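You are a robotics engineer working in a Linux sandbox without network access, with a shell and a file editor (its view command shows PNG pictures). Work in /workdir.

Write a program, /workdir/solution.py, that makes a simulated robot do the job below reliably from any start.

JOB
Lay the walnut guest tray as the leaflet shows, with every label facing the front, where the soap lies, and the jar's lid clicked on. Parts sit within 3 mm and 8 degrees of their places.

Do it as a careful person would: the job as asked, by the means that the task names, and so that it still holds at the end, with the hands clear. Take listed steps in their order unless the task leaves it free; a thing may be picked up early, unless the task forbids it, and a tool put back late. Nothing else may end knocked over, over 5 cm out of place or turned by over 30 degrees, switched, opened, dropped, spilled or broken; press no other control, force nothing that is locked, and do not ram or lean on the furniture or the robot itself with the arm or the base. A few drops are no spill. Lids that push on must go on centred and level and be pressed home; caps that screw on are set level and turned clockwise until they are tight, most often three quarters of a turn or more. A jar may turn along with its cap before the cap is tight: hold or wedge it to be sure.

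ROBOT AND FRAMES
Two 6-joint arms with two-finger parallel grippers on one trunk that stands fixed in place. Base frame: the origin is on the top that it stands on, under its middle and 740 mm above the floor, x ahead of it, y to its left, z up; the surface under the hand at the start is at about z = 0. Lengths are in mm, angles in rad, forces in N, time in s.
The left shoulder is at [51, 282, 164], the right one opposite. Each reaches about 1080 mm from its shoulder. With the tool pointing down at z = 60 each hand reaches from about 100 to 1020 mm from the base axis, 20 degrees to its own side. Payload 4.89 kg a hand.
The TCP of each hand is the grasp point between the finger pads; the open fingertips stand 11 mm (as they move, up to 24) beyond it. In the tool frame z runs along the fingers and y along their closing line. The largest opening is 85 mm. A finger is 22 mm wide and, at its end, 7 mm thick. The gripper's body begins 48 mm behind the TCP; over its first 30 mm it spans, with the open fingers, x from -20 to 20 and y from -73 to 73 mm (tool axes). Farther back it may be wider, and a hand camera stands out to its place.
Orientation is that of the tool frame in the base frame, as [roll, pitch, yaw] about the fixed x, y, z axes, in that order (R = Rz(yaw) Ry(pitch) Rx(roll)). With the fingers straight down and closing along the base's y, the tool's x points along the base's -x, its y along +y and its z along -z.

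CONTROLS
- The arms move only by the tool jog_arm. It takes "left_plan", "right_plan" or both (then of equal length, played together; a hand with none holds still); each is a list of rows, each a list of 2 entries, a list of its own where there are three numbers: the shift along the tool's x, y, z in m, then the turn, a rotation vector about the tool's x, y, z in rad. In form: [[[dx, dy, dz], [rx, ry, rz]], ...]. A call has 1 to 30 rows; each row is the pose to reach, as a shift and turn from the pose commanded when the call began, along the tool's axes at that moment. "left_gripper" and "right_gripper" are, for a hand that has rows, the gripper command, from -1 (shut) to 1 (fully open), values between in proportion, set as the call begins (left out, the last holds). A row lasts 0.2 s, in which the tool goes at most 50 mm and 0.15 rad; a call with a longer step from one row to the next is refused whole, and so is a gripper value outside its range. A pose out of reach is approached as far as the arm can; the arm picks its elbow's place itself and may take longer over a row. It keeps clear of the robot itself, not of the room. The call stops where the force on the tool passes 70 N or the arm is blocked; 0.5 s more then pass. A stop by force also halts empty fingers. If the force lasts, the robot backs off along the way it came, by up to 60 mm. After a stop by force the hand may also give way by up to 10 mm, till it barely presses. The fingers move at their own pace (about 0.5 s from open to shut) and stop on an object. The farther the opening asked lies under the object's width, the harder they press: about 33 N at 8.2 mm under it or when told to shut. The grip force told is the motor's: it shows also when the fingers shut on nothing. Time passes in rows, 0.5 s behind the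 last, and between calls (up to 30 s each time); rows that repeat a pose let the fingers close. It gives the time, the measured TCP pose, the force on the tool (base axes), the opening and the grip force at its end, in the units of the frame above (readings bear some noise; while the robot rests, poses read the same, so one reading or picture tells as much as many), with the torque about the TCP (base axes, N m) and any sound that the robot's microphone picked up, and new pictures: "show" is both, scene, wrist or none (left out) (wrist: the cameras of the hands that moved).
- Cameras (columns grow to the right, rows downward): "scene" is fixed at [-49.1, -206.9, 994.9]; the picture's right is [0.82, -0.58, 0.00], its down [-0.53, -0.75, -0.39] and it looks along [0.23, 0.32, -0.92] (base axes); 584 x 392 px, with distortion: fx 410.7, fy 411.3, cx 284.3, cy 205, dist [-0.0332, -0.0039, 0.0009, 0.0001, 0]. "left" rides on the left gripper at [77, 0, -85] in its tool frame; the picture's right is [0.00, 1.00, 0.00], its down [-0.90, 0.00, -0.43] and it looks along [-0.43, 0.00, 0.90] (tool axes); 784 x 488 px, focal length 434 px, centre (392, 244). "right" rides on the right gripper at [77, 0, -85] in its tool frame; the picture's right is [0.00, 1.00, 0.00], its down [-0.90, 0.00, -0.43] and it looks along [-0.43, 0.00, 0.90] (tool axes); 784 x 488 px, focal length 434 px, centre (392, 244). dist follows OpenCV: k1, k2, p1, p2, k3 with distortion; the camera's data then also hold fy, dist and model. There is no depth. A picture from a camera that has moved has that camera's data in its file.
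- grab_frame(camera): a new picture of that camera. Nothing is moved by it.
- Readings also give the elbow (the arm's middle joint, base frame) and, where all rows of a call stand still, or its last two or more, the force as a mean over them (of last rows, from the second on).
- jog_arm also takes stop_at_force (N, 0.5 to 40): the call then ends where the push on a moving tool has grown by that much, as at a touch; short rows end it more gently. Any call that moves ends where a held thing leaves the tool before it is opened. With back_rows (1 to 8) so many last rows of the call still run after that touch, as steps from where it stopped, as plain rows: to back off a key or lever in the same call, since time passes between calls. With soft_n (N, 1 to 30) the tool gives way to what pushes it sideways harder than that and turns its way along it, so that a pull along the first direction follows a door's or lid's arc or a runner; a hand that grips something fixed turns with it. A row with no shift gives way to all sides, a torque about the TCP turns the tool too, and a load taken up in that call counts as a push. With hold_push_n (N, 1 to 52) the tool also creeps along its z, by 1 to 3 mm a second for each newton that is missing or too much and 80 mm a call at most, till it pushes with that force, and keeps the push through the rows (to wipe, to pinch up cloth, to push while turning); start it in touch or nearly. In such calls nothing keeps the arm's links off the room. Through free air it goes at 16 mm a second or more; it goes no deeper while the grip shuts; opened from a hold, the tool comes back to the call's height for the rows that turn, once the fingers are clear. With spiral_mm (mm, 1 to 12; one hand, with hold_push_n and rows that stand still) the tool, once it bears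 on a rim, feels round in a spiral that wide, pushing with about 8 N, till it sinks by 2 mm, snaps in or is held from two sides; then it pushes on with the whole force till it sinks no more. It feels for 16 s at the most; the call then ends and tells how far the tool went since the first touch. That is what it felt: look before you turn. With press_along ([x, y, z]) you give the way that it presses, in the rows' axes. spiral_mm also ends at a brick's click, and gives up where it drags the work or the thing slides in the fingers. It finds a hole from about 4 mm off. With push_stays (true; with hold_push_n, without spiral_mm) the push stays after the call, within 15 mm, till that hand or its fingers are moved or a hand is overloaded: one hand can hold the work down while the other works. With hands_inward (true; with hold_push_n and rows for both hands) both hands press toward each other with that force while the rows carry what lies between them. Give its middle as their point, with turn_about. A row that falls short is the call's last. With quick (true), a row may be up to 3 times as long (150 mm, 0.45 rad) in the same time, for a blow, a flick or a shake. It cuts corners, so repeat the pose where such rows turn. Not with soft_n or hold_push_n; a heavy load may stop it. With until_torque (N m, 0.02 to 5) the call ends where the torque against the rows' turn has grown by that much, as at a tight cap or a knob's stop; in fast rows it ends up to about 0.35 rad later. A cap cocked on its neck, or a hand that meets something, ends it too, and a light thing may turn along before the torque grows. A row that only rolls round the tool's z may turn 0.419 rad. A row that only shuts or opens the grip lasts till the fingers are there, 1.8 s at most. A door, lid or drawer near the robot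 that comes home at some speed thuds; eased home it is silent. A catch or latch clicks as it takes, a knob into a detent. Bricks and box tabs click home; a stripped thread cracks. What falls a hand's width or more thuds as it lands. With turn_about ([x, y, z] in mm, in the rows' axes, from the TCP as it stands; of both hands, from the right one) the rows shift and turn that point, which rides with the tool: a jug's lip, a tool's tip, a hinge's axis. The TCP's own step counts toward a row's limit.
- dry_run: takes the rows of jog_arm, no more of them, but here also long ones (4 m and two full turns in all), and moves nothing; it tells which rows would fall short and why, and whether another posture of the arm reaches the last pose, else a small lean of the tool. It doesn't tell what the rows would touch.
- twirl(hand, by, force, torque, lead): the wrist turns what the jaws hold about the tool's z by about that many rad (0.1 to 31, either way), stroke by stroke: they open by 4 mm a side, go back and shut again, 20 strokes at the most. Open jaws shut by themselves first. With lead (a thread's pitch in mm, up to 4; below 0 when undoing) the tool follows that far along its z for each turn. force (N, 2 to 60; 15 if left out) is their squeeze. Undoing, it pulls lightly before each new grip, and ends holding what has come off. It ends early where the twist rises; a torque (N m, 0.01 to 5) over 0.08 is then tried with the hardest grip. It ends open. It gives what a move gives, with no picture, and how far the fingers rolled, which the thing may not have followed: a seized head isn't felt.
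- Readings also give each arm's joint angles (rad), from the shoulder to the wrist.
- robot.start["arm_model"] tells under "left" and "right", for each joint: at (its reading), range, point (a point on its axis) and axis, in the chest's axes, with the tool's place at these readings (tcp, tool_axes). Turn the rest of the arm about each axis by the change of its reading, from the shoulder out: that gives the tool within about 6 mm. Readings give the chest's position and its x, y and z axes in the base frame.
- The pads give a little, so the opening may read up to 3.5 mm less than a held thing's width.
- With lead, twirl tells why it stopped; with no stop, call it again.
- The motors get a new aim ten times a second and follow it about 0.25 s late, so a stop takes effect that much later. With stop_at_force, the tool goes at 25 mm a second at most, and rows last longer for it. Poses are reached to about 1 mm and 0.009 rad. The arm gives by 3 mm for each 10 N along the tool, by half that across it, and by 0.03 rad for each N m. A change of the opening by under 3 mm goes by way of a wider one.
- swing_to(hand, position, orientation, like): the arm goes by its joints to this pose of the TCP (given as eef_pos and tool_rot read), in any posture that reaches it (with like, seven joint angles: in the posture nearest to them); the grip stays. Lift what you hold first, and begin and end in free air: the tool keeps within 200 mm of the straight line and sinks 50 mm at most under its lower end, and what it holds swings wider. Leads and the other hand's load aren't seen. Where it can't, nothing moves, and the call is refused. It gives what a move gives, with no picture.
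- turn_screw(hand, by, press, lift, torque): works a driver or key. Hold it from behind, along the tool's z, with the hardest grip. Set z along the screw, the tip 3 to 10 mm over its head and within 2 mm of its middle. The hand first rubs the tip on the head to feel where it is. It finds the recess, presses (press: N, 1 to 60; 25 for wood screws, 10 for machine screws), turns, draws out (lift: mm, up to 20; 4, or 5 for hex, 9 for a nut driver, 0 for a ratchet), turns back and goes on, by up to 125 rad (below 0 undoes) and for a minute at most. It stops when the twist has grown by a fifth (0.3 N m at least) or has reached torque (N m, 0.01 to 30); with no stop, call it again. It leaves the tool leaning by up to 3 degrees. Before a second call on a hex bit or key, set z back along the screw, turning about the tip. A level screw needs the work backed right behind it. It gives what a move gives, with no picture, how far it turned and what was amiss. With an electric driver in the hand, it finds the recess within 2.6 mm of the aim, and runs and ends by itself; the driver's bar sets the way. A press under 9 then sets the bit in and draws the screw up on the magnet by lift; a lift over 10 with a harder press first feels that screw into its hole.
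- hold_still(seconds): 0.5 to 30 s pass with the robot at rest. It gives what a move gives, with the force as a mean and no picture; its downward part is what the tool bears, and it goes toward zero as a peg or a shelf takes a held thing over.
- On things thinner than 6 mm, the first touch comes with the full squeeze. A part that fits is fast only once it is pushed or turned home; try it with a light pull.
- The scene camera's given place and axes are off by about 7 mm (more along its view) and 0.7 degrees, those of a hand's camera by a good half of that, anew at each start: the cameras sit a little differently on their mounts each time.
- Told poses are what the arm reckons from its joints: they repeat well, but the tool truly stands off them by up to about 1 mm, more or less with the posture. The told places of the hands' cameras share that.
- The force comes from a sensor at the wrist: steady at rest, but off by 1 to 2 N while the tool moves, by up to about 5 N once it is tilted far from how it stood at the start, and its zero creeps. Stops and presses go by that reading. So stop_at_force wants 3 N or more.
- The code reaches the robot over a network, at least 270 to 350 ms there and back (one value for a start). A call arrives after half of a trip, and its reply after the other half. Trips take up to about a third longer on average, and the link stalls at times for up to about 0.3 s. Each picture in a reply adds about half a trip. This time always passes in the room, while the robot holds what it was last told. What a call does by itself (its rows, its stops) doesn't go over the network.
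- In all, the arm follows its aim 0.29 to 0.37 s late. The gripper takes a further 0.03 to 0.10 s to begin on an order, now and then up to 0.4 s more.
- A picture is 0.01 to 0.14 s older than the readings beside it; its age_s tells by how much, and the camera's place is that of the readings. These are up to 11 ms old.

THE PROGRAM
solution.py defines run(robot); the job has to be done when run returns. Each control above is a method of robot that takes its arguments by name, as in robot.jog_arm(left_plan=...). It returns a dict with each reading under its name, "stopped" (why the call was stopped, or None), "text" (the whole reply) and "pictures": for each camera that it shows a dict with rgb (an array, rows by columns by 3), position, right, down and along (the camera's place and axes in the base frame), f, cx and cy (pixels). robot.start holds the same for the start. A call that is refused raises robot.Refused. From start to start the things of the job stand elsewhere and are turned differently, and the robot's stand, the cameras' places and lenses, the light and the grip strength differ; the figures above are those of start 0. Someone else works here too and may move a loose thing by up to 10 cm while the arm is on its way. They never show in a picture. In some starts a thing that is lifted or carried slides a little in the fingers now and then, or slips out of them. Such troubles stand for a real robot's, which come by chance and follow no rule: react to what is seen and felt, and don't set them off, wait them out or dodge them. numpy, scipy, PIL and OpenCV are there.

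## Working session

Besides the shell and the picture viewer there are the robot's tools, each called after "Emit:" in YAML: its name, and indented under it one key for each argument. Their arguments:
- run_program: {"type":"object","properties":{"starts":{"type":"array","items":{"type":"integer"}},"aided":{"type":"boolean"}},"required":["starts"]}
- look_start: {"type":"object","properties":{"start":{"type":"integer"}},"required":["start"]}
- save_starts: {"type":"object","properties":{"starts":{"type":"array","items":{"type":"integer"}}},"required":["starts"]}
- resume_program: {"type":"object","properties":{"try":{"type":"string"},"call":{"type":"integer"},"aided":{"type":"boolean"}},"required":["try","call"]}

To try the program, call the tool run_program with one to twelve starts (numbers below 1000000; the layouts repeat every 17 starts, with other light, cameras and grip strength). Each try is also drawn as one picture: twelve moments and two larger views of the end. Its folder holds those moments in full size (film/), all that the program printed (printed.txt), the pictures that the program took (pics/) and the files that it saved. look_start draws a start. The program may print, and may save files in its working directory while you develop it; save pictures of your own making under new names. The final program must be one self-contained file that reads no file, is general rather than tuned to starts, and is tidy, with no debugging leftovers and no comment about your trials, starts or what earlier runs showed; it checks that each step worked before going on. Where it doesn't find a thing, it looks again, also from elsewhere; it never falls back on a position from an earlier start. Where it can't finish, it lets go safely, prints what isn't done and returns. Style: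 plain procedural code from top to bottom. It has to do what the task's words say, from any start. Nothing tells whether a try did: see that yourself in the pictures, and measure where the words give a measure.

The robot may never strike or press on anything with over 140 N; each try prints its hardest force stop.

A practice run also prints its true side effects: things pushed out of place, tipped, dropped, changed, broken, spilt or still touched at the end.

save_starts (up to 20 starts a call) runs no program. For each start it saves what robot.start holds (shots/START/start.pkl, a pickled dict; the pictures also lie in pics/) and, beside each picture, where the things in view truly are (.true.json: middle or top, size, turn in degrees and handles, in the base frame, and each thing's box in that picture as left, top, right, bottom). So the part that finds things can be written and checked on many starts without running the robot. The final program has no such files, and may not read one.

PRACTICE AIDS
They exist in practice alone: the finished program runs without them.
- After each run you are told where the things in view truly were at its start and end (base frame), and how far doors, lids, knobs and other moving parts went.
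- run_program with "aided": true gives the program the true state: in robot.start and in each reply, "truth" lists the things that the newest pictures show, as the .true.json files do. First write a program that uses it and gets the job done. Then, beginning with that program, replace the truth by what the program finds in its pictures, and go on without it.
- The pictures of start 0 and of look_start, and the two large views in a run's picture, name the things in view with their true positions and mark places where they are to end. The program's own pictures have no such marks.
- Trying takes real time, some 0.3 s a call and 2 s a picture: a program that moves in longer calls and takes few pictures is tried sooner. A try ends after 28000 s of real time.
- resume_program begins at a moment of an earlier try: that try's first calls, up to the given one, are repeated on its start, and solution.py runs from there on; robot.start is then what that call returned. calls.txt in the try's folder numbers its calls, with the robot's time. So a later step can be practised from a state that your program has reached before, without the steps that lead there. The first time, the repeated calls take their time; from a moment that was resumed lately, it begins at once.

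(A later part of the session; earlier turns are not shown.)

```bash
cd /workdir && cat src/a_model.py src/b_motion.py
```

```text
"""Lay the walnut guest tray as its leaflet shows.

Lengths are in mm, angles in rad unless named otherwise, and poses are 4 x 4 matrices.  A part's
frame has its origin under the middle of its foot, z up and the label facing -y.  The guest tray's
frame has its front, where the soap lies, at -y.  `cell` is a dict of all that is known so far.
"""
import itertools
import re

import cv2
import numpy as np
from scipy.spatial.transform import Rotation

# ---------------------------------------------------------------------------------- the things

TRAY_TOP, POCKET_FLOOR = 21.0, 6.0
SUPPLY_TOP, SUPPLY_FLOOR = 14.0, 4.0
JAR_HEIGHT, JAR_MOUTH = 46.0, 19.2
LID_PLUG = 7.0

# A block is (half x, half y, bottom, top, corner radius) and a label (half width, bottom, top).  A part's
# pocket (half x, half y, corner radius) lies at its place in the tray; grips are heights of the fingertips.
BOTTLE = dict(blocks=[(15, 15, 0, 66, 3.0), (10.5, 10.5, 66, 82, 10.5)], label=(11.3, 22.5, 58),
              pocket=(15.6, 15.6, 0), grips=(36, 46))
PARTS = {
    "lotion": dict(BOTTLE, place=(-98.5, 31)),
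    "rinse": dict(BOTTLE, place=(-45.5, 31)),
    "dental kit": dict(blocks=[(22, 12, 0, 90, 0)], label=(18.4, 52, 87), pocket=(22.6, 12.6, 0), grips=(48, 62),
                       place=(20, 31)),
    "shower cap": dict(blocks=[(22, 12, 0, 62, 0)], label=(18.4, 24, 59), pocket=(22.6, 12.6, 0), grips=(26, 38),
                       place=(90, 31)),
    "soap": dict(blocks=[(29, 18, 0, 30, 0)], label=(25.4, 1, 27), pocket=(29.6, 18.6, 0), grips=(7, 18),
                 place=(55, -31)),
    "jar": dict(blocks=[(22.5, 22.5, 0, JAR_HEIGHT, 22.5)], pocket=(23.1, 23.1, 23.1), grips=(8, 19, 28), place=(-71, -28)),
    "lid": dict(blocks=[(22.5, 22.5, LID_PLUG, 17, 22.5), (18.5, 18.5, 0, LID_PLUG, 18.5)], grips=(3,)),
}
THINGS = ("leaflet", "tray", "supply", "rinse", "dental kit", "shower cap", "soap", "lid", "lotion", "jar")
TRAY_BLOCK = (128, 61, 0, TRAY_TOP, 0)
SUPPLY_HALF = (150, 80)
LEAFLET_HALF, LEAFLET_LENGTH, LEAFLET_TOP = 210, 302, 265

# ---------------------------------------------------------------------------------- the robot

HANDS = ("left", "right")
MIRROR = {"left": np.array([1, -1, 1, 1.0]), "right": np.ones(4)}
SHOULDER = np.array([60, -420, 164.0])
UPPER_ARM, FOREARM, SIDEWAYS, WRIST, TOOL = 425, 392, 134, 100, 242
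JOINT_LOW = np.array([-2.85, -1.55, 0.55, 0.15, 0.35, -2.98])
JOINT_HIGH = np.array([2.85, 1.85, 2.75, 4.65, 2.79, 2.98])
JOINT_SWEEP = np.array([550, 550, 450, 280, 280, 100.0])
UPRIGHT = np.array([0.0, -0.3, 0.9, 0.6, np.pi / 2, 0.0])
LEANING_BACK = np.array([0.0, -0.5, 1.1, 0.6, np.pi / 2, 0.0])
FULL_OPENING = 85.0
FAR = 40.0
BETWEEN_ARMS, WITHIN_ARM = 38.0, 26.0
HOUSING = 88.0
LEAST_REACH = 85.0
ROOM_PADDING = np.array([28, 38, 25, 25, 12, 8, 8, 0, 0.0])


class Trouble(Exception):
    """A step did not work."""


def pose(place=(0, 0, 0), yaw=0.0, pitch=0.0, roll=0.0):
    """Poses from places and angles about z, y and x; the arguments broadcast."""
    place = np.asarray(place, float)
    angles = np.stack(np.broadcast_arrays(roll, pitch, yaw, place[..., 0])[:3], -1)
    out = np.zeros(angles.shape[:-1] + (4, 4))
    out[..., :3, :3] = Rotation.from_euler("xyz", angles.reshape(-1, 3)).as_matrix().reshape(out[..., :3, :3].shape)
    out[..., :3, 3] = place
    out[..., 3, 3] = 1
    return out


def nudge(change):
    """The pose of a shift followed by a rotation vector."""
    out = pose(change[:3])
    out[:3, :3] = Rotation.from_rotvec(change[3:]).as_matrix()
    return out


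def change_of(frame):
    """The shift and rotation vector of a pose."""
    return np.r_[frame[:3, 3], Rotation.from_matrix(frame[:3, :3]).as_rotvec()]


def inverse(frame):
    return np.linalg.inv(frame)


def apply(frame, points):
    return np.asarray(points, float) @ np.swapaxes(frame[..., :3, :3], -1, -2) + (
        frame[..., None, :3, 3] if frame.ndim > 2 else frame[:3, 3])


def raised(frame, height):
    return pose((0, 0, height)) @ frame


def yaw_of(frame):
    return np.arctan2(frame[1, 0], frame[0, 0])


def unit(vectors):
    return vectors / np.maximum(np.linalg.norm(vectors, axis=-1, keepdims=True), 1e-9)


DOWN = pose(pitch=np.pi)
LEAFLET_FACE = pose((0, -21, 134.5), roll=np.pi / 3)


def links(hand, joints):
    """The tool's poses and the arm's capsules (start, end, radius) for rows of joint angles."""
    q = np.atleast_2d(joints).T
    turret = pose(SHOULDER, yaw=q[0])
    upper = turret @ pose((0, 138, 0), pitch=q[1])
    fore = upper @ pose((0, -131, UPPER_ARM), pitch=q[2])
    wrist = fore @ pose((0, 127, FOREARM), pitch=-q[3])
    tool = wrist @ pose((WRIST, 0, 0), roll=np.pi / 2 - q[4]) @ pose((0, 0, -TOOL), yaw=-q[5]) @ DOWN
    mirror = MIRROR[hand]
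    capsules = [(apply(link, [a])[:, 0] * mirror[:3], apply(link, [b])[:, 0] * mirror[:3], radius)
                for link, a, b, radius in (
                    (upper, (0, -100, 0), (0, 20, 0), 60), (upper, (0, 0, 0), (0, 0, 400), 50),
                    (fore, (0, 0, 0), (0, 150, 0), 60), (fore, (0, 0, 10), (0, 0, 390), 40),
                    (wrist, (0, -147, 0), (0, 0, 0), 42), (wrist, (-18, 0, 0), (100, 0, 0), 42),
                    (tool, (0, 0, -262), (0, 0, -135), 41))]
    return tool * mirror * mirror[:, None], capsules


def solve(hand, tools):
    """Joint angles for tool poses, and which of these are within the arm's range."""
    mirror = MIRROR[hand]
    tools = np.reshape(tools, (-1, 4, 4)) * mirror * mirror[:, None]
    wrist = tools[:, :3, 3] - TOOL * tools[:, :3, 2] - SHOULDER
    radius = np.maximum(np.hypot(wrist[:, 0], wrist[:, 1]), SIDEWAYS)
    turret = np.arctan2(wrist[:, 1], wrist[:, 0]) - np.arcsin(SIDEWAYS / radius)
    rest = pose(yaw=-turret) @ tools @ DOWN
    pitch, roll = np.arctan2(rest[:, 0, 2], rest[:, 2, 2]), -np.arcsin(np.clip(rest[:, 1, 2], -1, 1))
    spin = inverse(pose(pitch=pitch, roll=roll)) @ rest
    out = np.sqrt(radius ** 2 - SIDEWAYS ** 2) - WRIST * np.cos(pitch)
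    up = wrist[:, 2] + WRIST * np.sin(pitch)
    elbow = np.arccos(np.clip((out ** 2 + up ** 2 - UPPER_ARM ** 2 - FOREARM ** 2) / (2 * UPPER_ARM * FOREARM), -1, 1))
    lean = np.arctan2(out, up) - np.arctan2(FOREARM * np.sin(elbow), UPPER_ARM + FOREARM * np.cos(elbow))
    joints = np.stack([turret, lean, elbow, lean + elbow - pitch, np.pi / 2 - roll,
                       -np.arctan2(spin[:, 1, 0], spin[:, 0, 0])], 1)
    return joints, (radius > np.hypot(SIDEWAYS, LEAST_REACH)) & (joints > JOINT_LOW).all(1) & (joints < JOINT_HIGH).all(1)


def tip_reach(opening):
    """How far the fingertips stand beyond the TCP."""
    return np.sqrt(57.15 ** 2 - (opening / 2 - 5) ** 2) - 32.1


def hand_balls(opening):
    """The gripper with its camera as balls (x, y, z, radius) in the tool frame."""
    side, tip = opening / 2, tip_reach(opening)
    crank = np.radians(39 - 46 * opening / FULL_OPENING)
    outer = np.linspace((side + 25, tip - 46), (30.6 + 33 * np.cos(crank), -83.5 + 33 * np.sin(crank)), 4)
    inner = np.linspace((side + 8, tip - 42), (12.7, -77), 4)
    finger = [(x, side + 3.5, tip - 3, 3.5) for x in (-8, 0, 8)]
    finger += [(x, side + 6.5, tip - back, 6.5) for x in (-5, 5) for back in (11, 20, 29)]
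    finger += [(x, y, z, 9) for x in (-8, 8) for y, z in outer]
    finger += [(x, y, z, 7) for x in (-13, 0, 13) for y, z in inner]
    finger += [(0, 12, -68, 20), (0, 24, -84, 20), (-43, 8, -98, 17), (-43, 8, -113, 17)]
    ring = [(27 * np.cos(a), 27 * np.sin(a), -114, 12) for a in np.arange(8) * np.pi / 4]
    return np.vstack([finger, np.multiply(finger, (1, -1, 1, 1)), ring, [(82, 0, -100, 20), (53, 0, -115, 10)]])


# ---------------------------------------------------------------------------------- the room

def solid(frame, block, swell=0.0):
    """A box with round upright edges, as (pose of its middle, half sizes, corner radius, swell)."""
    half_x, half_y, bottom, top, corner = block
    return frame @ pose((0, 0, (bottom + top) / 2)), np.array([half_x, half_y, (top - bottom) / 2]), corner, swell


def rod(start, end, radius):
    along = np.subtract(end, start)
    frame = pose(start, np.arctan2(along[1], along[0]), np.arctan2(np.hypot(along[0], along[1]), along[2]))
    return solid(frame, (0, 0, 0, np.linalg.norm(along), 0), radius)


MAST = [solid(pose(), (50, 50, 0, 45, 50)), solid(pose(), (43, 43, 45, 86, 43)),
        solid(pose((-10, 0, 0)), (86, 26, 85, 107, 6)), solid(pose((-79, 0, 0)), (35, 35, 85, 120, 35)),
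        rod((0, 0, 107), (-150, 0, 770), 17), solid(pose((-150, 0, 0)), (70, 90, 740, 900, 0))]
PEDESTALS = {hand: [solid(pose(SHOULDER * MIRROR[hand][:3] * (1, 1, 0)), block)
                    for block in ((76, 76, 0, 60, 76), (63, 63, 60, 235, 63))] for hand in HANDS}
ENVELOPE = [solid(pose((x, y, 0)), (half_x, half_y, 0, 2000, 0)) for x, y, half_x, half_y in (
    (740, 0, 100, 900), (-430, 0, 100, 900), (0, 845, 900, 100), (0, -845, 900, 100))]


def solids_of(name, frame):
    if name in PARTS:
        return [solid(frame, block) for block in PARTS[name]["blocks"]]
    if name == "tray":
        return [solid(frame, TRAY_BLOCK)]
    if name == "leaflet":
        return [solid(frame @ LEAFLET_FACE, (LEAFLET_HALF, LEAFLET_LENGTH / 2, -10, 0, 0), 6),
                solid(frame @ pose((0, 60, 0)), (LEAFLET_HALF, 40, 0, 200, 0)),
                solid(frame @ pose((0, 75, 0)), (LEAFLET_HALF, 25, 0, LEAFLET_TOP, 0))]
    x, y = SUPPLY_HALF
    return [solid(frame, (x, y, 0, SUPPLY_FLOOR, 10))] + [
        solid(frame @ pose((side * a, side * b, 0)), (c, d, 0, SUPPLY_TOP, 0))
        for side in (-1, 1) for a, b, c, d in ((x - 2.5, 0, 2.5, y), (0, y - 2.5, x, 2.5))]


def arm_solids(hand, joints):
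    tool, capsules = links(hand, joints)
    return [rod(a[0], b[0], radius) for a, b, radius in capsules] + [
        solid(tool[0], (20, 75, -104, 24, 0)), solid(tool[0] @ pose((22, 0, 0)), (80, 20, -125, -82, 0))]


def other_hand(hand):
    return HANDS[hand == "left"]


def things(cell, without=()):
    """The solids of all that stands on the counter."""
    return [shape for name, frame in cell["poses"].items() if name not in without for shape in solids_of(name, frame)]


def room_of(cell, without=()):
    """The solids that an arm keeps clear of, swollen where a pose is in doubt."""
    return ENVELOPE + [(*shape[:3], shape[3] + max(cell["doubts"][name] - 2, 0))
                       for name, frame in cell["poses"].items() if name not in without for shape in solids_of(name, frame)]


def distance(points, solids, beyond=FAR):
    """The signed distance of points from the nearest solid, told no farther than `beyond`."""
    flat = points.reshape(-1, 3)
    out = np.full(len(flat), float(beyond))
    for frame, half, corner, swell in solids:
        span = np.abs(frame[:3, :3]) @ half + swell + beyond
        near = np.flatnonzero(np.abs(flat[:, 2] - frame[2, 3]) < span[2])
        near = near[(np.abs(flat[near, :2] - frame[:2, 3]) < span[:2]).all(1)]
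        x, y, z = (np.abs((flat[near] - frame[:3, 3]) @ frame[:3, :3]) - half + (corner, corner, 0)).T
        side = np.hypot(np.maximum(x, 0), np.maximum(y, 0)) + np.minimum(np.maximum(x, y), 0) - corner
        gap = np.hypot(np.maximum(side, 0), np.maximum(z, 0)) + np.minimum(np.maximum(side, z), 0) - swell
        out[near] = np.minimum(out[near], gap)
    return out.reshape(points.shape[:-1])


def hull_points(name):
    """Points on a part's upright edges and sides."""
    points = []
    for half_x, half_y, bottom, top, corner in PARTS[name]["blocks"]:
        ring = ([(corner * np.cos(a), corner * np.sin(a)) for a in np.arange(8) * np.pi / 4] if corner == half_x else
                list(itertools.product((-half_x, 0, half_x), (-half_y, 0, half_y))))
        points += [(x, y, z) for x, y in ring for z in np.linspace(bottom, top, 2 + int((top - bottom) / 25))]
    return np.array(points)


def arm_balls(hand, joints, opening, load=None):
    """An arm with its hand and load as balls: centres for each posture, radii and link numbers."""
    tool, capsules = links(hand, joints)
    centres = [np.linspace(a, b, 2 + int(np.linalg.norm(b[0] - a[0]) / radius * 1.5), axis=1) for a, b, radius in capsules]
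    radii = [np.full(chain.shape[1], radius) for chain, (_, _, radius) in zip(centres, capsules)]
    balls, load = hand_balls(opening), np.zeros((0, 3)) if load is None else load
    centres += [apply(tool, balls[:, :3]), apply(tool, load)]
    radii += [balls[:, 3], np.zeros(len(load))]
    return np.hstack(centres), np.hstack(radii), np.repeat(np.arange(9), [len(sizes) for sizes in radii])


def gap_between_arms(hand, balls, other_joints):
    centres, radii, _ = balls
    return (distance(centres, arm_solids(other_hand(hand), other_joints), 130) - radii).min(1) - BETWEEN_ARMS


def clearance(hand, joints, opening, room, load=None, floor=0.0, other_joints=None):
    """For each posture, the least gap to the room, the robot itself, the arm's dead centre and the other arm."""
    balls = centres, radii, link = arm_balls(hand, joints, opening, load)
    over_counter = (link > 1) | (np.cumsum(link == 1) > 2)
    _, lean, elbow, wrist = np.atleast_2d(joints).T[:4, :, None]
    reach = UPPER_ARM * np.sin(lean) + FOREARM * np.sin(lean + elbow) + WRIST * np.cos(lean + elbow - wrist)
    gaps = [np.minimum(reach - LEAST_REACH, FAR)]
    for solids, chosen, padding in (
            (room, over_counter, ROOM_PADDING[link]), (MAST, link >= 0, 5 * (link < 7)),
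            (PEDESTALS[hand], link > 1, 18 * (link < 8)), (PEDESTALS[other_hand(hand)], link > 1, BETWEEN_ARMS)):
        sizes = (radii + padding)[chosen]
        gaps.append(distance(centres[:, chosen], solids, FAR + sizes.max()) - sizes)
    gaps.append((centres[..., 2] - radii)[:, link > 6] - floor)
    capsules = links(hand, joints)[1]
    for index, first in ((0, 4), (1, 4), (3, 6)):
        a, b, radius = capsules[index]
        offset, axis = centres[:, link >= first] - a[:, None], (b - a)[:, None]
        along = np.clip((offset * axis).sum(-1) / (axis * axis).sum(-1), 0, 1)
        sizes = np.where(link == 8, ROOM_PADDING[max(index, 1)], radii + WITHIN_ARM)[link >= first]
        gaps.append(np.linalg.norm(offset - along[..., None] * axis, axis=-1) - sizes - radius)
    if other_joints is not None:
        gaps.append(gap_between_arms(hand, balls, other_joints)[:, None])
    return np.hstack(gaps).min(1)


# ---------------------------------------------------------------------------------- moving

ROW_SHIFT, ROW_TURN, CALL_ROWS = 42.0, 0.135, 22
TRAVEL_GAP = 10.0
OVER_THINGS = 100.0
HOVER = OVER_THINGS + 16


def tool_now(cell, hand):
    roll, pitch, yaw = cell["reading"][hand + "_tool_rot"]
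    return pose(cell["reading"][hand + "_eef_pos"], yaw, pitch, roll)


def joints_now(cell, hand):
    return solve(hand, tool_now(cell, hand))[0][0]


def opening_now(cell, hand):
    return float(np.clip(cell["reading"][hand + "_gripper_width"], 0, FULL_OPENING))


def load_now(cell, hand):
    """Points of what the hand holds, in the tool frame."""
    if cell["held"][hand] is None:
        return None
    name, in_hand = cell["held"][hand]
    return apply(in_hand, hull_points(name))


def held_width(cell, hand):
    name, in_hand = cell["held"][hand]
    return 2 * PARTS[name]["blocks"][0][int(abs(in_hand[1, 1]) > 0.7)]


def jog(cell, hand, tools, opening=None, **options):
    """One call that takes the tool through these poses and checks that its load stayed; gives the reply."""
    origin = inverse(tool_now(cell, hand))
    changes = [change_of(origin @ tool) for tool in tools]
    options[hand + "_plan"] = [[(change[:3] / 1000).tolist(), change[3:].tolist()] for change in changes]
    if opening is not None:
        options[hand + "_gripper"] = float(np.clip(2 * opening / FULL_OPENING - 1, -1, 1))
    reply = cell["reading"] = cell["robot"].jog_arm(**options)
    cell["heard"] += re.findall(r"heard: (.*)", reply["text"])
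    if cell["held"][hand] and (opening_now(cell, hand) < held_width(cell, hand) - 5 or "left the tool" in (reply["stopped"] or "")):
        name, in_hand = cell["held"][hand]
        cell["held"][hand] = None
        lose(cell, name, tool_now(cell, hand) @ in_hand)
        raise Trouble("the %s slipped out of the fingers" % name)
    return reply


def line(start, goal, step=ROW_SHIFT):
    """Poses along a straight line, without the first."""
    change = change_of(inverse(start) @ goal)
    rows = int(max(np.linalg.norm(change[:3]) / step, np.linalg.norm(change[3:]) / ROW_TURN)) + 1
    return [start @ nudge(change * k / rows) for k in range(1, rows + 1)]


def slide(cell, hand, goal, step=25.0, **options):
    """Go straight to a pose; gives the reason for a stop, if there was one."""
    for _ in range(10):
        tools = line(tool_now(cell, hand), goal, step)
        stopped = jog(cell, hand, tools[:CALL_ROWS], **options)["stopped"]
        if stopped or len(tools) <= CALL_ROWS:
            break
    return stopped


def settle(cell, hand, goal, within=0.3):
    """Correct the small errors that are left after a move."""
    for _ in range(4):
        error = change_of(inverse(tool_now(cell, hand)) @ goal)
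        if np.linalg.norm(error[:3]) < within and np.linalg.norm(error[3:]) < within / 80:
            return
        jog(cell, hand, line(tool_now(cell, hand), goal, 10.0) + [goal])


def set_opening(cell, hand, opening, rows=4):
    jog(cell, hand, [tool_now(cell, hand)] * rows, opening)


def between(start, goal, step=12.0):
    """Joint angles from one posture to another, close enough together for a collision check."""
    return np.linspace(start, goal, 2 + int(np.linalg.norm((goal - start) * JOINT_SWEEP) / step))


def length_of(path):
    return np.linalg.norm(np.diff(path, axis=0) * JOINT_SWEEP, axis=1).sum()


def route(hand, start, goal, swing, gaps, trail):
    """Postures that lead from start to goal, or None; `gaps` gives the clearance of postures, `trail` earlier ones."""
    end_gaps = gaps(np.array([start, goal]))

    def free(a, b):
        joints = between(a, b)
        need = np.full(len(joints), TRAVEL_GAP)
        for end, gap in zip((start, goal), end_gaps):
            need = np.minimum(need, gap - 0.5 + 0.015 * np.linalg.norm((joints - end) * JOINT_SWEEP, axis=1))
        return (gaps(joints[::5]) > need[::5]).all() and (gaps(joints) > need).all()

    if end_gaps[1] < 0:
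        return None
    if free(start, goal):
        return [start, goal]
    random = np.random.default_rng(0)
    ends = links(hand, [start, goal])[0]
    exits = [(0, 0, height) for height in (30, 70, 140, 220)] + list(random.uniform((-150, -150, 0), (150, 150, 200), (20, 3)))
    lifted, reachable = solve(hand, pose(exits)[:, None] @ ends)
    count = 900
    mix = random.uniform(0, 1, (count, 1))
    spread = random.uniform(0.05, 1, (count, 1)) * random.normal(size=(count, 6)) * (0.6, 0.35, 0.35, 0, 0, 1.3)
    drawn = start + mix * (goal - start) + spread
    drawn[:, 3] += spread[:, 1] + spread[:, 2]
    drawn = np.vstack([lifted[reachable], drawn[((drawn > JOINT_LOW) & (drawn < JOINT_HIGH)).all(1)]])
    drawn[:, 0] = np.clip(drawn[:, 0], *swing)
    drawn = sorted(drawn[gaps(drawn) > TRAVEL_GAP], key=lambda via: length_of([start, via, goal]))
    turned_out = [np.r_[end[0] - turn, rest[1:]] for end in (start, goal) for rest in (end, UPRIGHT) for turn in (0.2, 0.45, 0.8)]
    usual = [via for via in trail[:-9:-1] + turned_out if swing[0] < via[0] < swing[1] and gaps(via)[0] > TRAVEL_GAP]
    trees = ([[start]], [[goal]])
    for via in drawn[:15] + usual + drawn[15:40] + drawn[40::4]:
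        joined = []
        for tree in trees:
            nearest = sorted(tree, key=lambda branch: length_of([branch[-1], via]))[:2]
            branch = next((branch for branch in nearest if free(branch[-1], via)), None)
            if branch is not None:
                tree.append(branch + [via])
                joined.append(branch)
        if len(joined) == 2:
            path = joined[0] + [via] + joined[1][::-1]
            short = [0]
            while short[-1] < len(path) - 1:
                short.append(next(k for k in range(len(path) - 1, short[-1], -1)
                                  if k == short[-1] + 1 or free(path[short[-1]], path[k])))
            return [path[k] for k in short]
    return None


def rows_along(hand, path, pace):
    """Tool poses for the rows of a path, with a gentle start and end."""
    tools = links(hand, np.vstack([between(a, b, 3.0) for a, b in zip(path, path[1:])]))[0]
    steps = inverse(tools[:-1]) @ tools[1:]
    effort = np.maximum(np.linalg.norm(steps[:, :3, 3], axis=1) / (ROW_SHIFT * pace),
                        Rotation.from_matrix(steps[:, :3, :3]).magnitude() / ROW_TURN)
    spent = np.r_[0, np.cumsum(effort)]
    shares = np.r_[0.4, np.ones(int(spent[-1] / 0.93) + 1), 0.4]
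    marks = np.cumsum(shares) / shares.sum() * spent[-1]
    return tools[np.minimum(np.searchsorted(spent, marks), len(tools) - 1)]


def swing_range(cell, hand):
    """The turret angles within which the low shoulder housing sweeps over nothing tall or unseen."""
    turns = joints_now(cell, hand)[0] + np.arange(-300, 301) * 0.02
    housing = apply(pose(SHOULDER, yaw=turns), [(0, 110, 0), (0, 145, 0)]) * MIRROR[hand][:3]
    gap = distance(housing, room_of(cell), 2 * HOUSING).min(1) - HOUSING
    barred = gap < min(5.0, gap[300] - 0.2)
    near = np.linalg.norm(housing[:, 1, None, :2] - cell["unseen"][:, :2], axis=-1) < 55
    barred |= (near & ~near[300]).any(1)
    barred[[0, -1]] = True
    stops = np.flatnonzero(barred)
    return turns[stops[stops < 300].max() + 1] - 1e-3, turns[stops[stops > 300].min() - 1] + 1e-3


def postures(hand, tools, swing):
    """Joint angles for tool poses, and which of these the arm can swing to."""
    joints, reachable = solve(hand, tools)
    return joints, reachable & (joints[:, 0] > swing[0]) & (joints[:, 0] < swing[1])


def go(cell, hand, goal, opening=None):
    """Take an arm to a posture above the things, if there is a way that keeps clear of all that is known."""
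    other = other_hand(hand)
    room, other_joints = room_of(cell), joints_now(cell, other)
    if cell["held"][other]:
        room += [(*shape[:3], 20) for shape in solids_of(cell["held"][other][0], tool_now(cell, other) @ cell["held"][other][1])]
    width, load = max(opening or 0, opening_now(cell, hand)), load_now(cell, hand)
    path = route(hand, joints_now(cell, hand), goal, swing_range(cell, hand),
                 lambda joints: clearance(hand, joints, width, room, load, cell["floor"], other_joints), cell["trails"][hand])
    if path is None:
        return False
    cell["trails"][hand] += path[:-1]
    tools = rows_along(hand, path, 0.7 if cell["held"][hand] else 1.0)
    for part in np.array_split(tools, -(-len(tools) // CALL_ROWS)):
        reply = jog(cell, hand, part, opening)
        if reply["stopped"] or np.linalg.norm(tool_now(cell, hand)[:3, 3] - part[-1][:3, 3]) > 12:
            return False
    return True


def stand_upright(cell, hand):
    return go(cell, hand, np.r_[joints_now(cell, hand)[0], UPRIGHT[1:]])


def stand_by(cell, hand, goals, opening):
    """The postures in which the other arm leaves room for these postures, with that room, the best first."""
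    other = other_hand(hand)
    now = joints_now(cell, other)
    turns = np.unique(np.clip(np.r_[now[0], np.arange(-2.4, 2.0, 0.4)], *swing_range(cell, other)))
    options = np.array([(turn, *posture[1:]) for turn in turns for posture in (UPRIGHT, LEANING_BACK)])
    options = options[clearance(other, options, FULL_OPENING, ENVELOPE) > 3]
    balls, rated = arm_balls(hand, goals, opening), []
    for option in sorted(options, key=lambda option: length_of([now, option])):
        rated.append((min(gap_between_arms(hand, balls, option).min(), 30), option))
        if rated[-1][0] == 30:
            break
    return sorted((entry for entry in rated if entry[0] > 4), key=lambda entry: -entry[0])


def travel(cell, hand, tools, opening=None):
    """Take the tool to the first of these poses, with the other arm out of the way of them all, if that can be done."""
    goals, reachable = postures(hand, tools, swing_range(cell, hand))
    if not reachable.all():
        return False
    other = other_hand(hand)
    for _, aside in stand_by(cell, hand, goals, opening or opening_now(cell, hand))[:2]:
        made_room = np.abs(aside - joints_now(cell, other)).max() < 0.05 or go(cell, other, aside)
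        if (made_room or (stand_upright(cell, hand) and go(cell, other, aside))) and go(cell, hand, goals[0], opening):
            return True
    return False


def rise(cell, hand):
    """Lift a hand straight up until it and its load are above the things."""
    tool = tool_now(cell, hand)
    centres, radii, link = arm_balls(hand, joints_now(cell, hand), opening_now(cell, hand), load_now(cell, hand))
    height = HOVER - (centres[0, :, 2] - radii)[link > 6].min()
    if height > 4 and slide(cell, hand, raised(tool, height)):
        raise Trouble("the %s hand was stopped as it rose" % hand)
```

```bash
cd /workdir && cat src/c_camera.py src/d_see.py
```

```text
# ---------------------------------------------------------------------------------- cameras

MOUNT = pose((77, 0, -85), pitch=-0.4445) @ pose(yaw=np.pi / 2)
PICTURE_SIZE = (784, 488)


def finger_solids(tool, opening, swell):
    side, tip = opening / 2, tip_reach(opening)
    return [solid(tool @ pose((0, sign * y, 0)), block, swell) for sign in (-1, 1) for y, block in (
        (side + 6.5, (11, 6.5, tip - 40, tip, 0)), (side + 16, (19, 18, -90, tip - 36, 0)))]


def camera_of(view):
    """A view's camera pose, corrected by what is known of its mount."""
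    return view["told"] @ view["mount"]


def project(view, points, camera=None):
    """Pixel positions and depths of points."""
    camera = camera_of(view) if camera is None else camera
    local = (points - camera[:3, 3]) @ camera[:3, :3]
    depth = local[..., 2]
    x, y = (np.clip(local[..., k] / np.maximum(depth, 1e-3), -2, 2) for k in (0, 1))
    if view["dist"] is not None:
        k1, k2, p1, p2, k3 = view["dist"]
        r2 = x * x + y * y
        gain = 1 + r2 * (k1 + r2 * (k2 + r2 * k3))
        x, y = x * gain + 2 * p1 * x * y + p2 * (r2 + 2 * x * x), y * gain + p1 * (r2 + 2 * y * y) + 2 * p2 * x * y
    return np.stack([x, y], -1) * view["focal"] + view["centre"], depth


def first_hit(eye, rays, solids):
    """At what multiple of its length each ray from the eye first meets a solid."""
    nearest = np.full(len(rays), 1e6)
    slabs = np.array([[1, 0, 0], [0, 1, 0], [0, 0, 1], [0.7071, 0.7071, 0], [0.7071, -0.7071, 0]])
    for frame, half, corner, swell in solids:
        diagonal = 0.7071 * (half[0] + half[1] - 2 * corner) + corner
        reach = np.r_[half, diagonal, diagonal][:, None] + swell
        axes = slabs @ frame[:3, :3].T
        start, pace = axes @ (eye - frame[:3, 3])[:, None], axes @ rays.T + 1e-9
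        first, second = (-reach - start) / pace, (reach - start) / pace
        enter, leave = np.minimum(first, second).max(0), np.maximum(first, second).min(0)
        nearest = np.where((enter < leave) & (enter > 0), np.minimum(nearest, enter), nearest)
    return nearest


def blocked(eye, points, solids):
    """Which of the points are hidden from the eye."""
    return first_hit(eye, points - eye, solids) < 0.995


def depth_picture(view, solids):
    """The depth of the nearest solid at every fourth pixel; none at all along the picture's border."""
    (fx, fy), (cx, cy), camera = view["focal"], view["centre"], camera_of(view)
    pixels = np.dstack(np.meshgrid(*(np.arange(0.0, size, 4) for size in view["size"])))
    flat = cv2.undistortPoints(pixels.reshape(-1, 1, 2), np.array([[fx, 0, cx], [0, fy, cy], [0, 0, 1.0]]), view["dist"])
    depths = first_hit(camera[:3, 3], np.c_[flat[:, 0], np.ones(len(flat))] @ camera[:3, :3].T, solids)
    return np.pad(depths.reshape(pixels.shape[:2])[1:-1, 1:-1], 1)


def in_sight(view, points, solids=(), border=4):
    pixels, depth = project(view, points)
    seen = (depth > 20) & (pixels > border).all(1) & (pixels < np.subtract(view["size"], border + 1)).all(1)
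    seen[seen] = ~blocked(camera_of(view)[:3, 3], points[seen], view["blockers"] + list(solids))
    return seen


def robot_blockers(cell, hand, joints, opening):
    """The parts of the robot that may hide things from a camera."""
    solids = MAST + PEDESTALS["left"] + PEDESTALS["right"]
    for other in HANDS:
        if other == hand:
            tool, capsules = links(hand, joints)
            solids += [rod(a[0], b[0], radius) for a, b, radius in capsules[:4]]
            solids += finger_solids(tool[0], opening, 1.5 if cell["errors"][hand] < 0.01 else 5.0)
        else:
            solids += arm_solids(other, joints_now(cell, other))
    return solids


def new_view(cell, name, picture):
    """A picture with its camera's data, and what of the robot stood in it."""
    told = np.eye(4)
    told[:3] = np.c_[picture["right"], picture["down"], picture["along"], picture["position"]]
    joints, opening = (joints_now(cell, name), opening_now(cell, name)) if name in HANDS else (None, None)
    return dict(camera=name, rgb=picture["rgb"], size=picture["rgb"].shape[1::-1], told=told, mount=cell["mounts"][name],
                focal=np.array([picture["f"], picture.get("fy", picture["f"])]),
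                centre=np.array([picture["cx"], picture["cy"]]) - 0.5,
                dist=np.array(picture["dist"], float) if "dist" in picture else None,
                tool=tool_now(cell, name) if name in HANDS else None,
                blockers=robot_blockers(cell, name, joints, opening), shown={})


def snap(cell, name):
    """A new view from a camera at rest."""
    cell["reading"] = cell["robot"].hold_still(seconds=0.5)
    return new_view(cell, name, cell["robot"].grab_frame(camera=name)["pictures"][name])


def planned_view(cell, hand, joints):
    """The geometry of the view that a hand would have in a posture."""
    return dict(camera=hand, told=links(hand, joints)[0][0] @ MOUNT, mount=np.eye(4), size=PICTURE_SIZE, focal=434.0,
                centre=np.divide(PICTURE_SIZE, 2), dist=None, blockers=robot_blockers(cell, hand, joints, FULL_OPENING))


def viewpoints(cell, hand, target, ranges):
    """Clear postures in which the hand's camera has the target near its middle."""
    grid = np.array(list(itertools.product(np.radians(np.arange(0, 360, 20)), (-0.3, 0.0, 0.3, 0.55), (-0.25, 0.05), ranges)))
    turns = pose(yaw=grid[:, 0], pitch=-grid[:, 1]) @ DOWN
    aim = MOUNT[:3, 3] + grid[:, 3:] * (np.cos(grid[:, 2:3]) * MOUNT[:3, 2] + np.sin(grid[:, 2:3]) * MOUNT[:3, 1])
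    joints, reachable = postures(hand, pose(target) @ turns @ pose(-aim), swing_range(cell, hand))
    return clear_postures(cell, hand, joints[reachable])


def overlooks(cell, hand):
    """Clear postures in which the hand's camera is high above the counter."""
    low, high = np.clip(swing_range(cell, hand), -0.8, 1.9)
    joints = cell["random"].uniform(
        (low, -0.3, 0.9, -0.5, 0.9, -2.9), (max(low, high), 0.7, 1.9, 0.6, 2.25, 2.9), (200, 6))
    joints[:, 3] = joints[:, 1] + joints[:, 2] - joints[:, 3]
    return clear_postures(cell, hand, joints)


def clear_postures(cell, hand, joints):
    if len(joints):
        joints = joints[clearance(hand, joints, FULL_OPENING, room_of(cell), None, cell["floor"]) > TRAVEL_GAP + 2]
    return [(hand, row) for row in joints]


def go_and_look(cell, options, worth):
    """Take a view in one of the (hand, posture) options, where `worth(view)` is high and the way is short."""
    rated = []
    for index in cell["random"].permutation(len(options))[:200]:
        hand, joints = options[index]
        value = worth(planned_view(cell, hand, joints))
        if value > 0:
            rated.append((length_of([joints_now(cell, hand), joints]) / 3000 - value, hand, joints))
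    rated.sort(key=lambda option: option[0])
    roomy = ((hand, joints) for _, hand, joints in rated if stand_by(cell, hand, joints[None], FULL_OPENING))
    for hand, joints in itertools.islice(roomy, 6):
        if travel(cell, hand, links(hand, joints)[0], FULL_OPENING):
            return look(cell, hand)
    return None


# ---------------------------------------------------------------------------------- seeing edges and colours

# Colours against the counter's, as log(red / green) and log(blue / green): the middle, the spread, how the
# second goes with the first, and the range of log brightness.
COLOURS = {
    "white": ((-0.045, 0.095), (0.04, 0.045), 0, (-0.8, 1.0)),
    "pale": ((-0.01, 0.02), (0.11, 0.17), 0, (-1.7, 1.0)),
    "black": ((-0.04, 0.1), (0.1, 0.14), 0, (-4.0, -0.7)),
    "tray": ((0.28, -0.15), (0.25, 0.075), -1, (-3.5, -0.35)),
    "lotion": ((0.04, -0.1), (0.06, 0.05), 0, (-1.3, 0.6)),
    "rinse": ((-0.75, 0.08), (0.36, 0.15), 0, (-2.0, 0.4)),
    "dental kit": ((-0.34, 0.53), (0.16, 0.2), 0, (-2.0, 0.4)),
    "shower cap": ((0.37, 0.16), (0.1, 0.09), 0, (-1.4, 0.4)),
    "soap": ((0.12, -0.7), (0.09, 0.2), 0, (-1.4, 0.5)),
    "lid": ((0.18, -0.31), (0.06, 0.09), 0, (-1.2, 0.4)),
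}
COLOUR_INDEX = {colour: index for index, colour in enumerate(list(COLOURS) + [None])}


def ring(half_x, half_y, corner, height):
    """The corners of a level rectangle with rounded corners."""
    angles = (np.arange(4)[:, None] + np.linspace(0, 1, 11 if corner > 6 else 4)) * np.pi / 2
    middles = np.array([(1, 1), (-1, 1), (-1, -1), (1, -1)])[:, None] * (half_x - corner, half_y - corner)
    flat = (middles + corner * np.stack([np.cos(angles), np.sin(angles)], -1)).reshape(-1, 2)
    return np.c_[flat, np.full(len(flat), height)]


def body(block, bevel=0.0):
    """The corners of a block whose top and bottom edges are rounded by `bevel`."""
    half_x, half_y, bottom, top, corner = block
    return np.vstack([ring(half_x - inset, half_y - inset, max(corner, bevel) - inset, height)
                      for inset, rise in bevel * np.array([(1, 0), (0.5, 0.134), (0.134, 0.5), (0, 1)])
                      for height in (bottom + rise, top - rise)])


def drawing_of(name):
    """A thing's edges, as (corners, colour inside, and the normal of their face, or None for a body's silhouette)."""
    up = np.array([0, 0, 1.0])
    if name == "tray":
        pockets = [ring(*part["pocket"], TRAY_TOP) + (*part["place"][:2], 0) for part in PARTS.values() if "pocket" in part]
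        return [(body(TRAY_BLOCK), "tray", None)] + [(pocket, None, up) for pocket in pockets]
    if name == "supply":
        return [(ring(*SUPPLY_HALF, 12, SUPPLY_TOP), "white", up)]
    if name == "leaflet":
        slanted = np.array([(0, 0, 0), (77, -16, 0), (92, 10, 0), (15, 25, 0)])
        printed_trays = [slanted + (-197, 34, 0), slanted + (-96, 23, 0), slanted + (5, 24, 0), ring(45, 22, 0, 0) + (151, -87, 0)]
        return [(apply(LEAFLET_FACE, corners), colour, LEAFLET_FACE[:3, 2]) for corners, colour in zip(
            [ring(LEAFLET_HALF, LEAFLET_LENGTH / 2, 0, 0)] + printed_trays, ["white"] + ["tray"] * 4)]
    first, *others = PARTS[name]["blocks"]
    if name == "jar":
        return [(body(first), "white", None), (ring(*first[:2], first[4], JAR_HEIGHT), None, up),
                (ring(JAR_MOUTH, JAR_MOUTH, JAR_MOUTH, JAR_HEIGHT), None, up), (ring(*first[:2], first[4], 0), None, -up)]
    half_x, half_y, _, top, corner = others[0] if name in ("lotion", "rinse") else first
    crease = (ring(half_x - 0.6, half_y - 0.6, max(corner - 0.6, 0.4), top), None, up)
    if name == "lid":
        return [(body(block, 0.5), "lid", None) for block in (first, *others)] + [crease]
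    if others:
        return [(body(first, first[4]), name, None), (body(others[0], 1.0), "black", None), crease]
    return [(body(first, 1.0), name, None), crease]


DRAWINGS = {name: drawing_of(name) for name in THINGS}


def outline(view, name, frame, count=160):
    """Points on a thing's edges as the view should show them, with their outward directions and colours."""
    eye, own = camera_of(view)[:3, 3], solids_of(name, frame) if name in PARTS else []
    loops = []
    for index, (corners, colour, normal) in enumerate(DRAWINGS[name]):
        corners = apply(frame, corners)
        if normal is None:
            axes = np.linalg.svd((corners.mean(0) - eye)[None])[2]
            rays = (corners - eye) @ axes.T
            corners = corners[cv2.convexHull((1000 * rays[:, 1:] / rays[:, :1]).astype(np.float32), returnPoints=False)[:, 0]]
        elif unit(eye - corners.mean(0)) @ frame[:3, :3] @ normal < 0.1:
            continue
        sides = np.roll(corners, -1, 0) - corners
        lengths = np.linalg.norm(np.cross(sides, unit(corners - eye)), axis=1)
        loops.append((corners, sides, lengths, colour, own[:index] + own[index + 1:] if normal is None else []))
    spacing, found = sum(loop[2].sum() for loop in loops) / count, [(np.zeros((0, 3)),) * 2 + (np.zeros(0, int),)]
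    for corners, sides, lengths, colour, hiders in loops:
        marks = np.arange(spacing / 2, lengths.sum(), spacing)
        side = np.searchsorted(np.cumsum(lengths), marks)
        points = corners[side] + sides[side] * (1 - (np.cumsum(lengths)[side] - marks) / lengths[side])[:, None]
        outward = unit(np.cross(points - eye, sides[side]))
        outward *= np.sign(((points - corners.mean(0)) * outward).sum(1))[:, None]
        shown = ~blocked(eye, points + outward, hiders)
        found.append((points[shown], outward[shown], np.full(shown.sum(), COLOUR_INDEX[colour])))
    return [np.concatenate(column) for column in zip(*found)]


def sample(image, pixels):
    """An image's values at rows of pixel positions."""
    return cv2.remap(image, np.clip(pixels, -9, 9999).astype(np.float32), None, cv2.INTER_LINEAR, borderMode=cv2.BORDER_REPLICATE)


def prepare(cell, view):
    """Add to a view its smoothed picture, its slopes and how well each pixel matches each colour."""
    smooth = cv2.GaussianBlur(view["rgb"].astype(np.float32), (0, 0), 0.8)
    red, green, blue = cv2.split(np.log(cv2.GaussianBlur(smooth, (0, 0), 0.7) + 1))
    tint = np.dstack([red - green, blue - green])
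    spots = counter_grid() * (1, 1, 0)
    spots = spots[(spots[:, 0] > 0) & (spots[:, 0] < 400) & (distance(spots, things(cell)) > 15)]
    pixels = project(view, spots[in_sight(view, spots, things(cell))])[0].astype(int)
    known = cell["tints"][view["camera"]]
    known += tint[pixels[:, 1], pixels[:, 0]].tolist()
    tints = np.array(known[:1500] or [(0.05, -0.15)])
    crowd = (np.abs(tints[:, None] - tints[::5]).max(2) < 0.025).sum(1)
    tint -= np.median(tints[np.abs(tints - tints[crowd.argmax()]).max(1) < 0.04], axis=0).astype(np.float32)
    bare = np.abs(tint).max(2) < 0.03
    light = green - (np.percentile(green[bare], 70) if bare.mean() > 0.03 else 5.0)
    matches = []
    for middle, spread, slant, (low, high) in COLOURS.values():
        redder, bluer = cv2.split(tint - np.float32(middle))
        off = (redder / spread[0]) ** 2 + ((bluer - slant * redder) / spread[1]) ** 2
        matches.append(np.exp(-off * off / 4) * np.clip(np.minimum(light - low, high - light) / 0.3 + 0.5, 0, 1))
    red, green, blue = cv2.split(smooth)
    view["signal"] = np.dstack([(red + 2 * green + blue) / 4, 1.2 * (red - green), 1.2 * (blue - green)])
    view["matches"] = np.stack(matches + [np.zeros_like(green)]).astype(np.float32)


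def edge_offsets(view, points, outward, reach):
    """How far outward (px) the nearest clear edge lies from each point, its strength, and the pixels in a mm."""
    pixels = project(view, points)[0]
    step = project(view, points + outward)[0] - pixels
    scale = np.linalg.norm(step, axis=1)
    marks = np.arange(-round(2 * reach) - 3, round(2 * reach) + 4) / 2
    profile = sample(view["signal"], pixels[:, None] + marks[:, None] * (step / scale[:, None])[:, None])
    slope = np.linalg.norm(profile[:, 2:] - profile[:, :-2], axis=2)
    before, here, after = slope[:, :-2], slope[:, 1:-1], slope[:, 2:]
    merit = np.sqrt(here) * (here >= before) * (here > after) * np.exp(-0.5 * (marks[2:-2] / reach) ** 2)
    rows, best = np.arange(len(points)), merit.argmax(1)
    before, here, after = before[rows, best], here[rows, best], after[rows, best]
    offsets = marks[2:-2][best] + 0.25 * (before - after) / np.minimum(before - 2 * here + after, -1e-6) * (merit.max(1) > 0)
    return offsets, (merit.max(1) > 0) * here / (profile[..., 0].mean(1) + 25), scale


def trust(view, outward):
    """The weights of edges: little for those of a held part that run along the pads, which blur them."""
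    return 1 - 0.75 * (outward @ view.get("closing line", np.zeros(3))) ** 2


def edge_terms(view, name, frame, hiders, reach):
    """For the edges in sight: points, pixels of offset per mm of shift, offsets (px) and weights."""
    points, outward, _ = outline(view, name, frame, 500 if name == "tray" else 200)
    seen = in_sight(view, points + outward, hiders)
    if seen.sum() < 8:
        return np.zeros((0, 3)), np.zeros((0, 3)), np.zeros(0), np.zeros(0)
    offsets, strength, scale = edge_offsets(view, points[seen], outward[seen], reach)
    weights = trust(view, outward[seen]) * np.clip(strength / 0.04 - 0.3, 0, 1) / (1 + (offsets / (0.4 * reach)) ** 2)
    return points[seen], outward[seen] * scale[:, None], offsets, weights


def by_change(frame, points, gradients):
    """How edge offsets answer to a small change of a pose, given in its own axes."""
    return np.c_[gradients @ frame[:3, :3], np.cross(points - frame[:3, 3], gradients) @ frame[:3, :3]]


def fit(views, name, frame, hiders, spread, axes=None, reaches=(4, 3, 2, 1.5, 1.5)):
    """The pose that best matches the edges in these views; it may change along `axes` by about `spread`."""
    axes = pose(apply(frame, DRAWINGS[name][0][0]).mean(0)) if axes is None else axes
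    change, prior = np.zeros(6), np.diag(4 / np.square(spread))
    for reach in reaches:
        moved = axes @ nudge(change) @ inverse(axes) @ frame
        points, gradients, offsets, weights = map(np.concatenate, zip(*(
            edge_terms(view, name, moved, hiders, reach) for view in views)))
        rows = by_change(axes, points, gradients)
        change += np.linalg.solve(rows.T * weights @ rows + prior, rows.T * weights @ offsets - prior @ change)
    return axes @ nudge(change) @ inverse(axes) @ frame


def judge(view, name, frame, hiders):
    """What share of a thing's outline is in sight, and what share of that shows an edge, and its colour."""
    points, outward, colours = outline(view, name, frame)
    seen = in_sight(view, points + outward, hiders)
    if seen.sum() < 16:
        return 0.0, 0.0, 0.0
    points, outward, colours = points[seen], outward[seen], colours[seen]
    offsets, strength, scale = edge_offsets(view, points, outward, 1.5)
    sharp = (np.abs(offsets) < 1.0 + 0.1 * scale) * np.clip(strength / 0.015 - 0.7, 0, 1)
    column, row = project(view, points - outward * (1.0 + 1.5 / scale[:, None]))[0].round().astype(int).T
    inside = view["matches"][colours, row.clip(0, view["size"][1] - 1), column.clip(0, view["size"][0] - 1)]
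    return seen.mean(), sharp.mean(), inside.sum() / max((colours < len(COLOURS)).sum(), 1)
```

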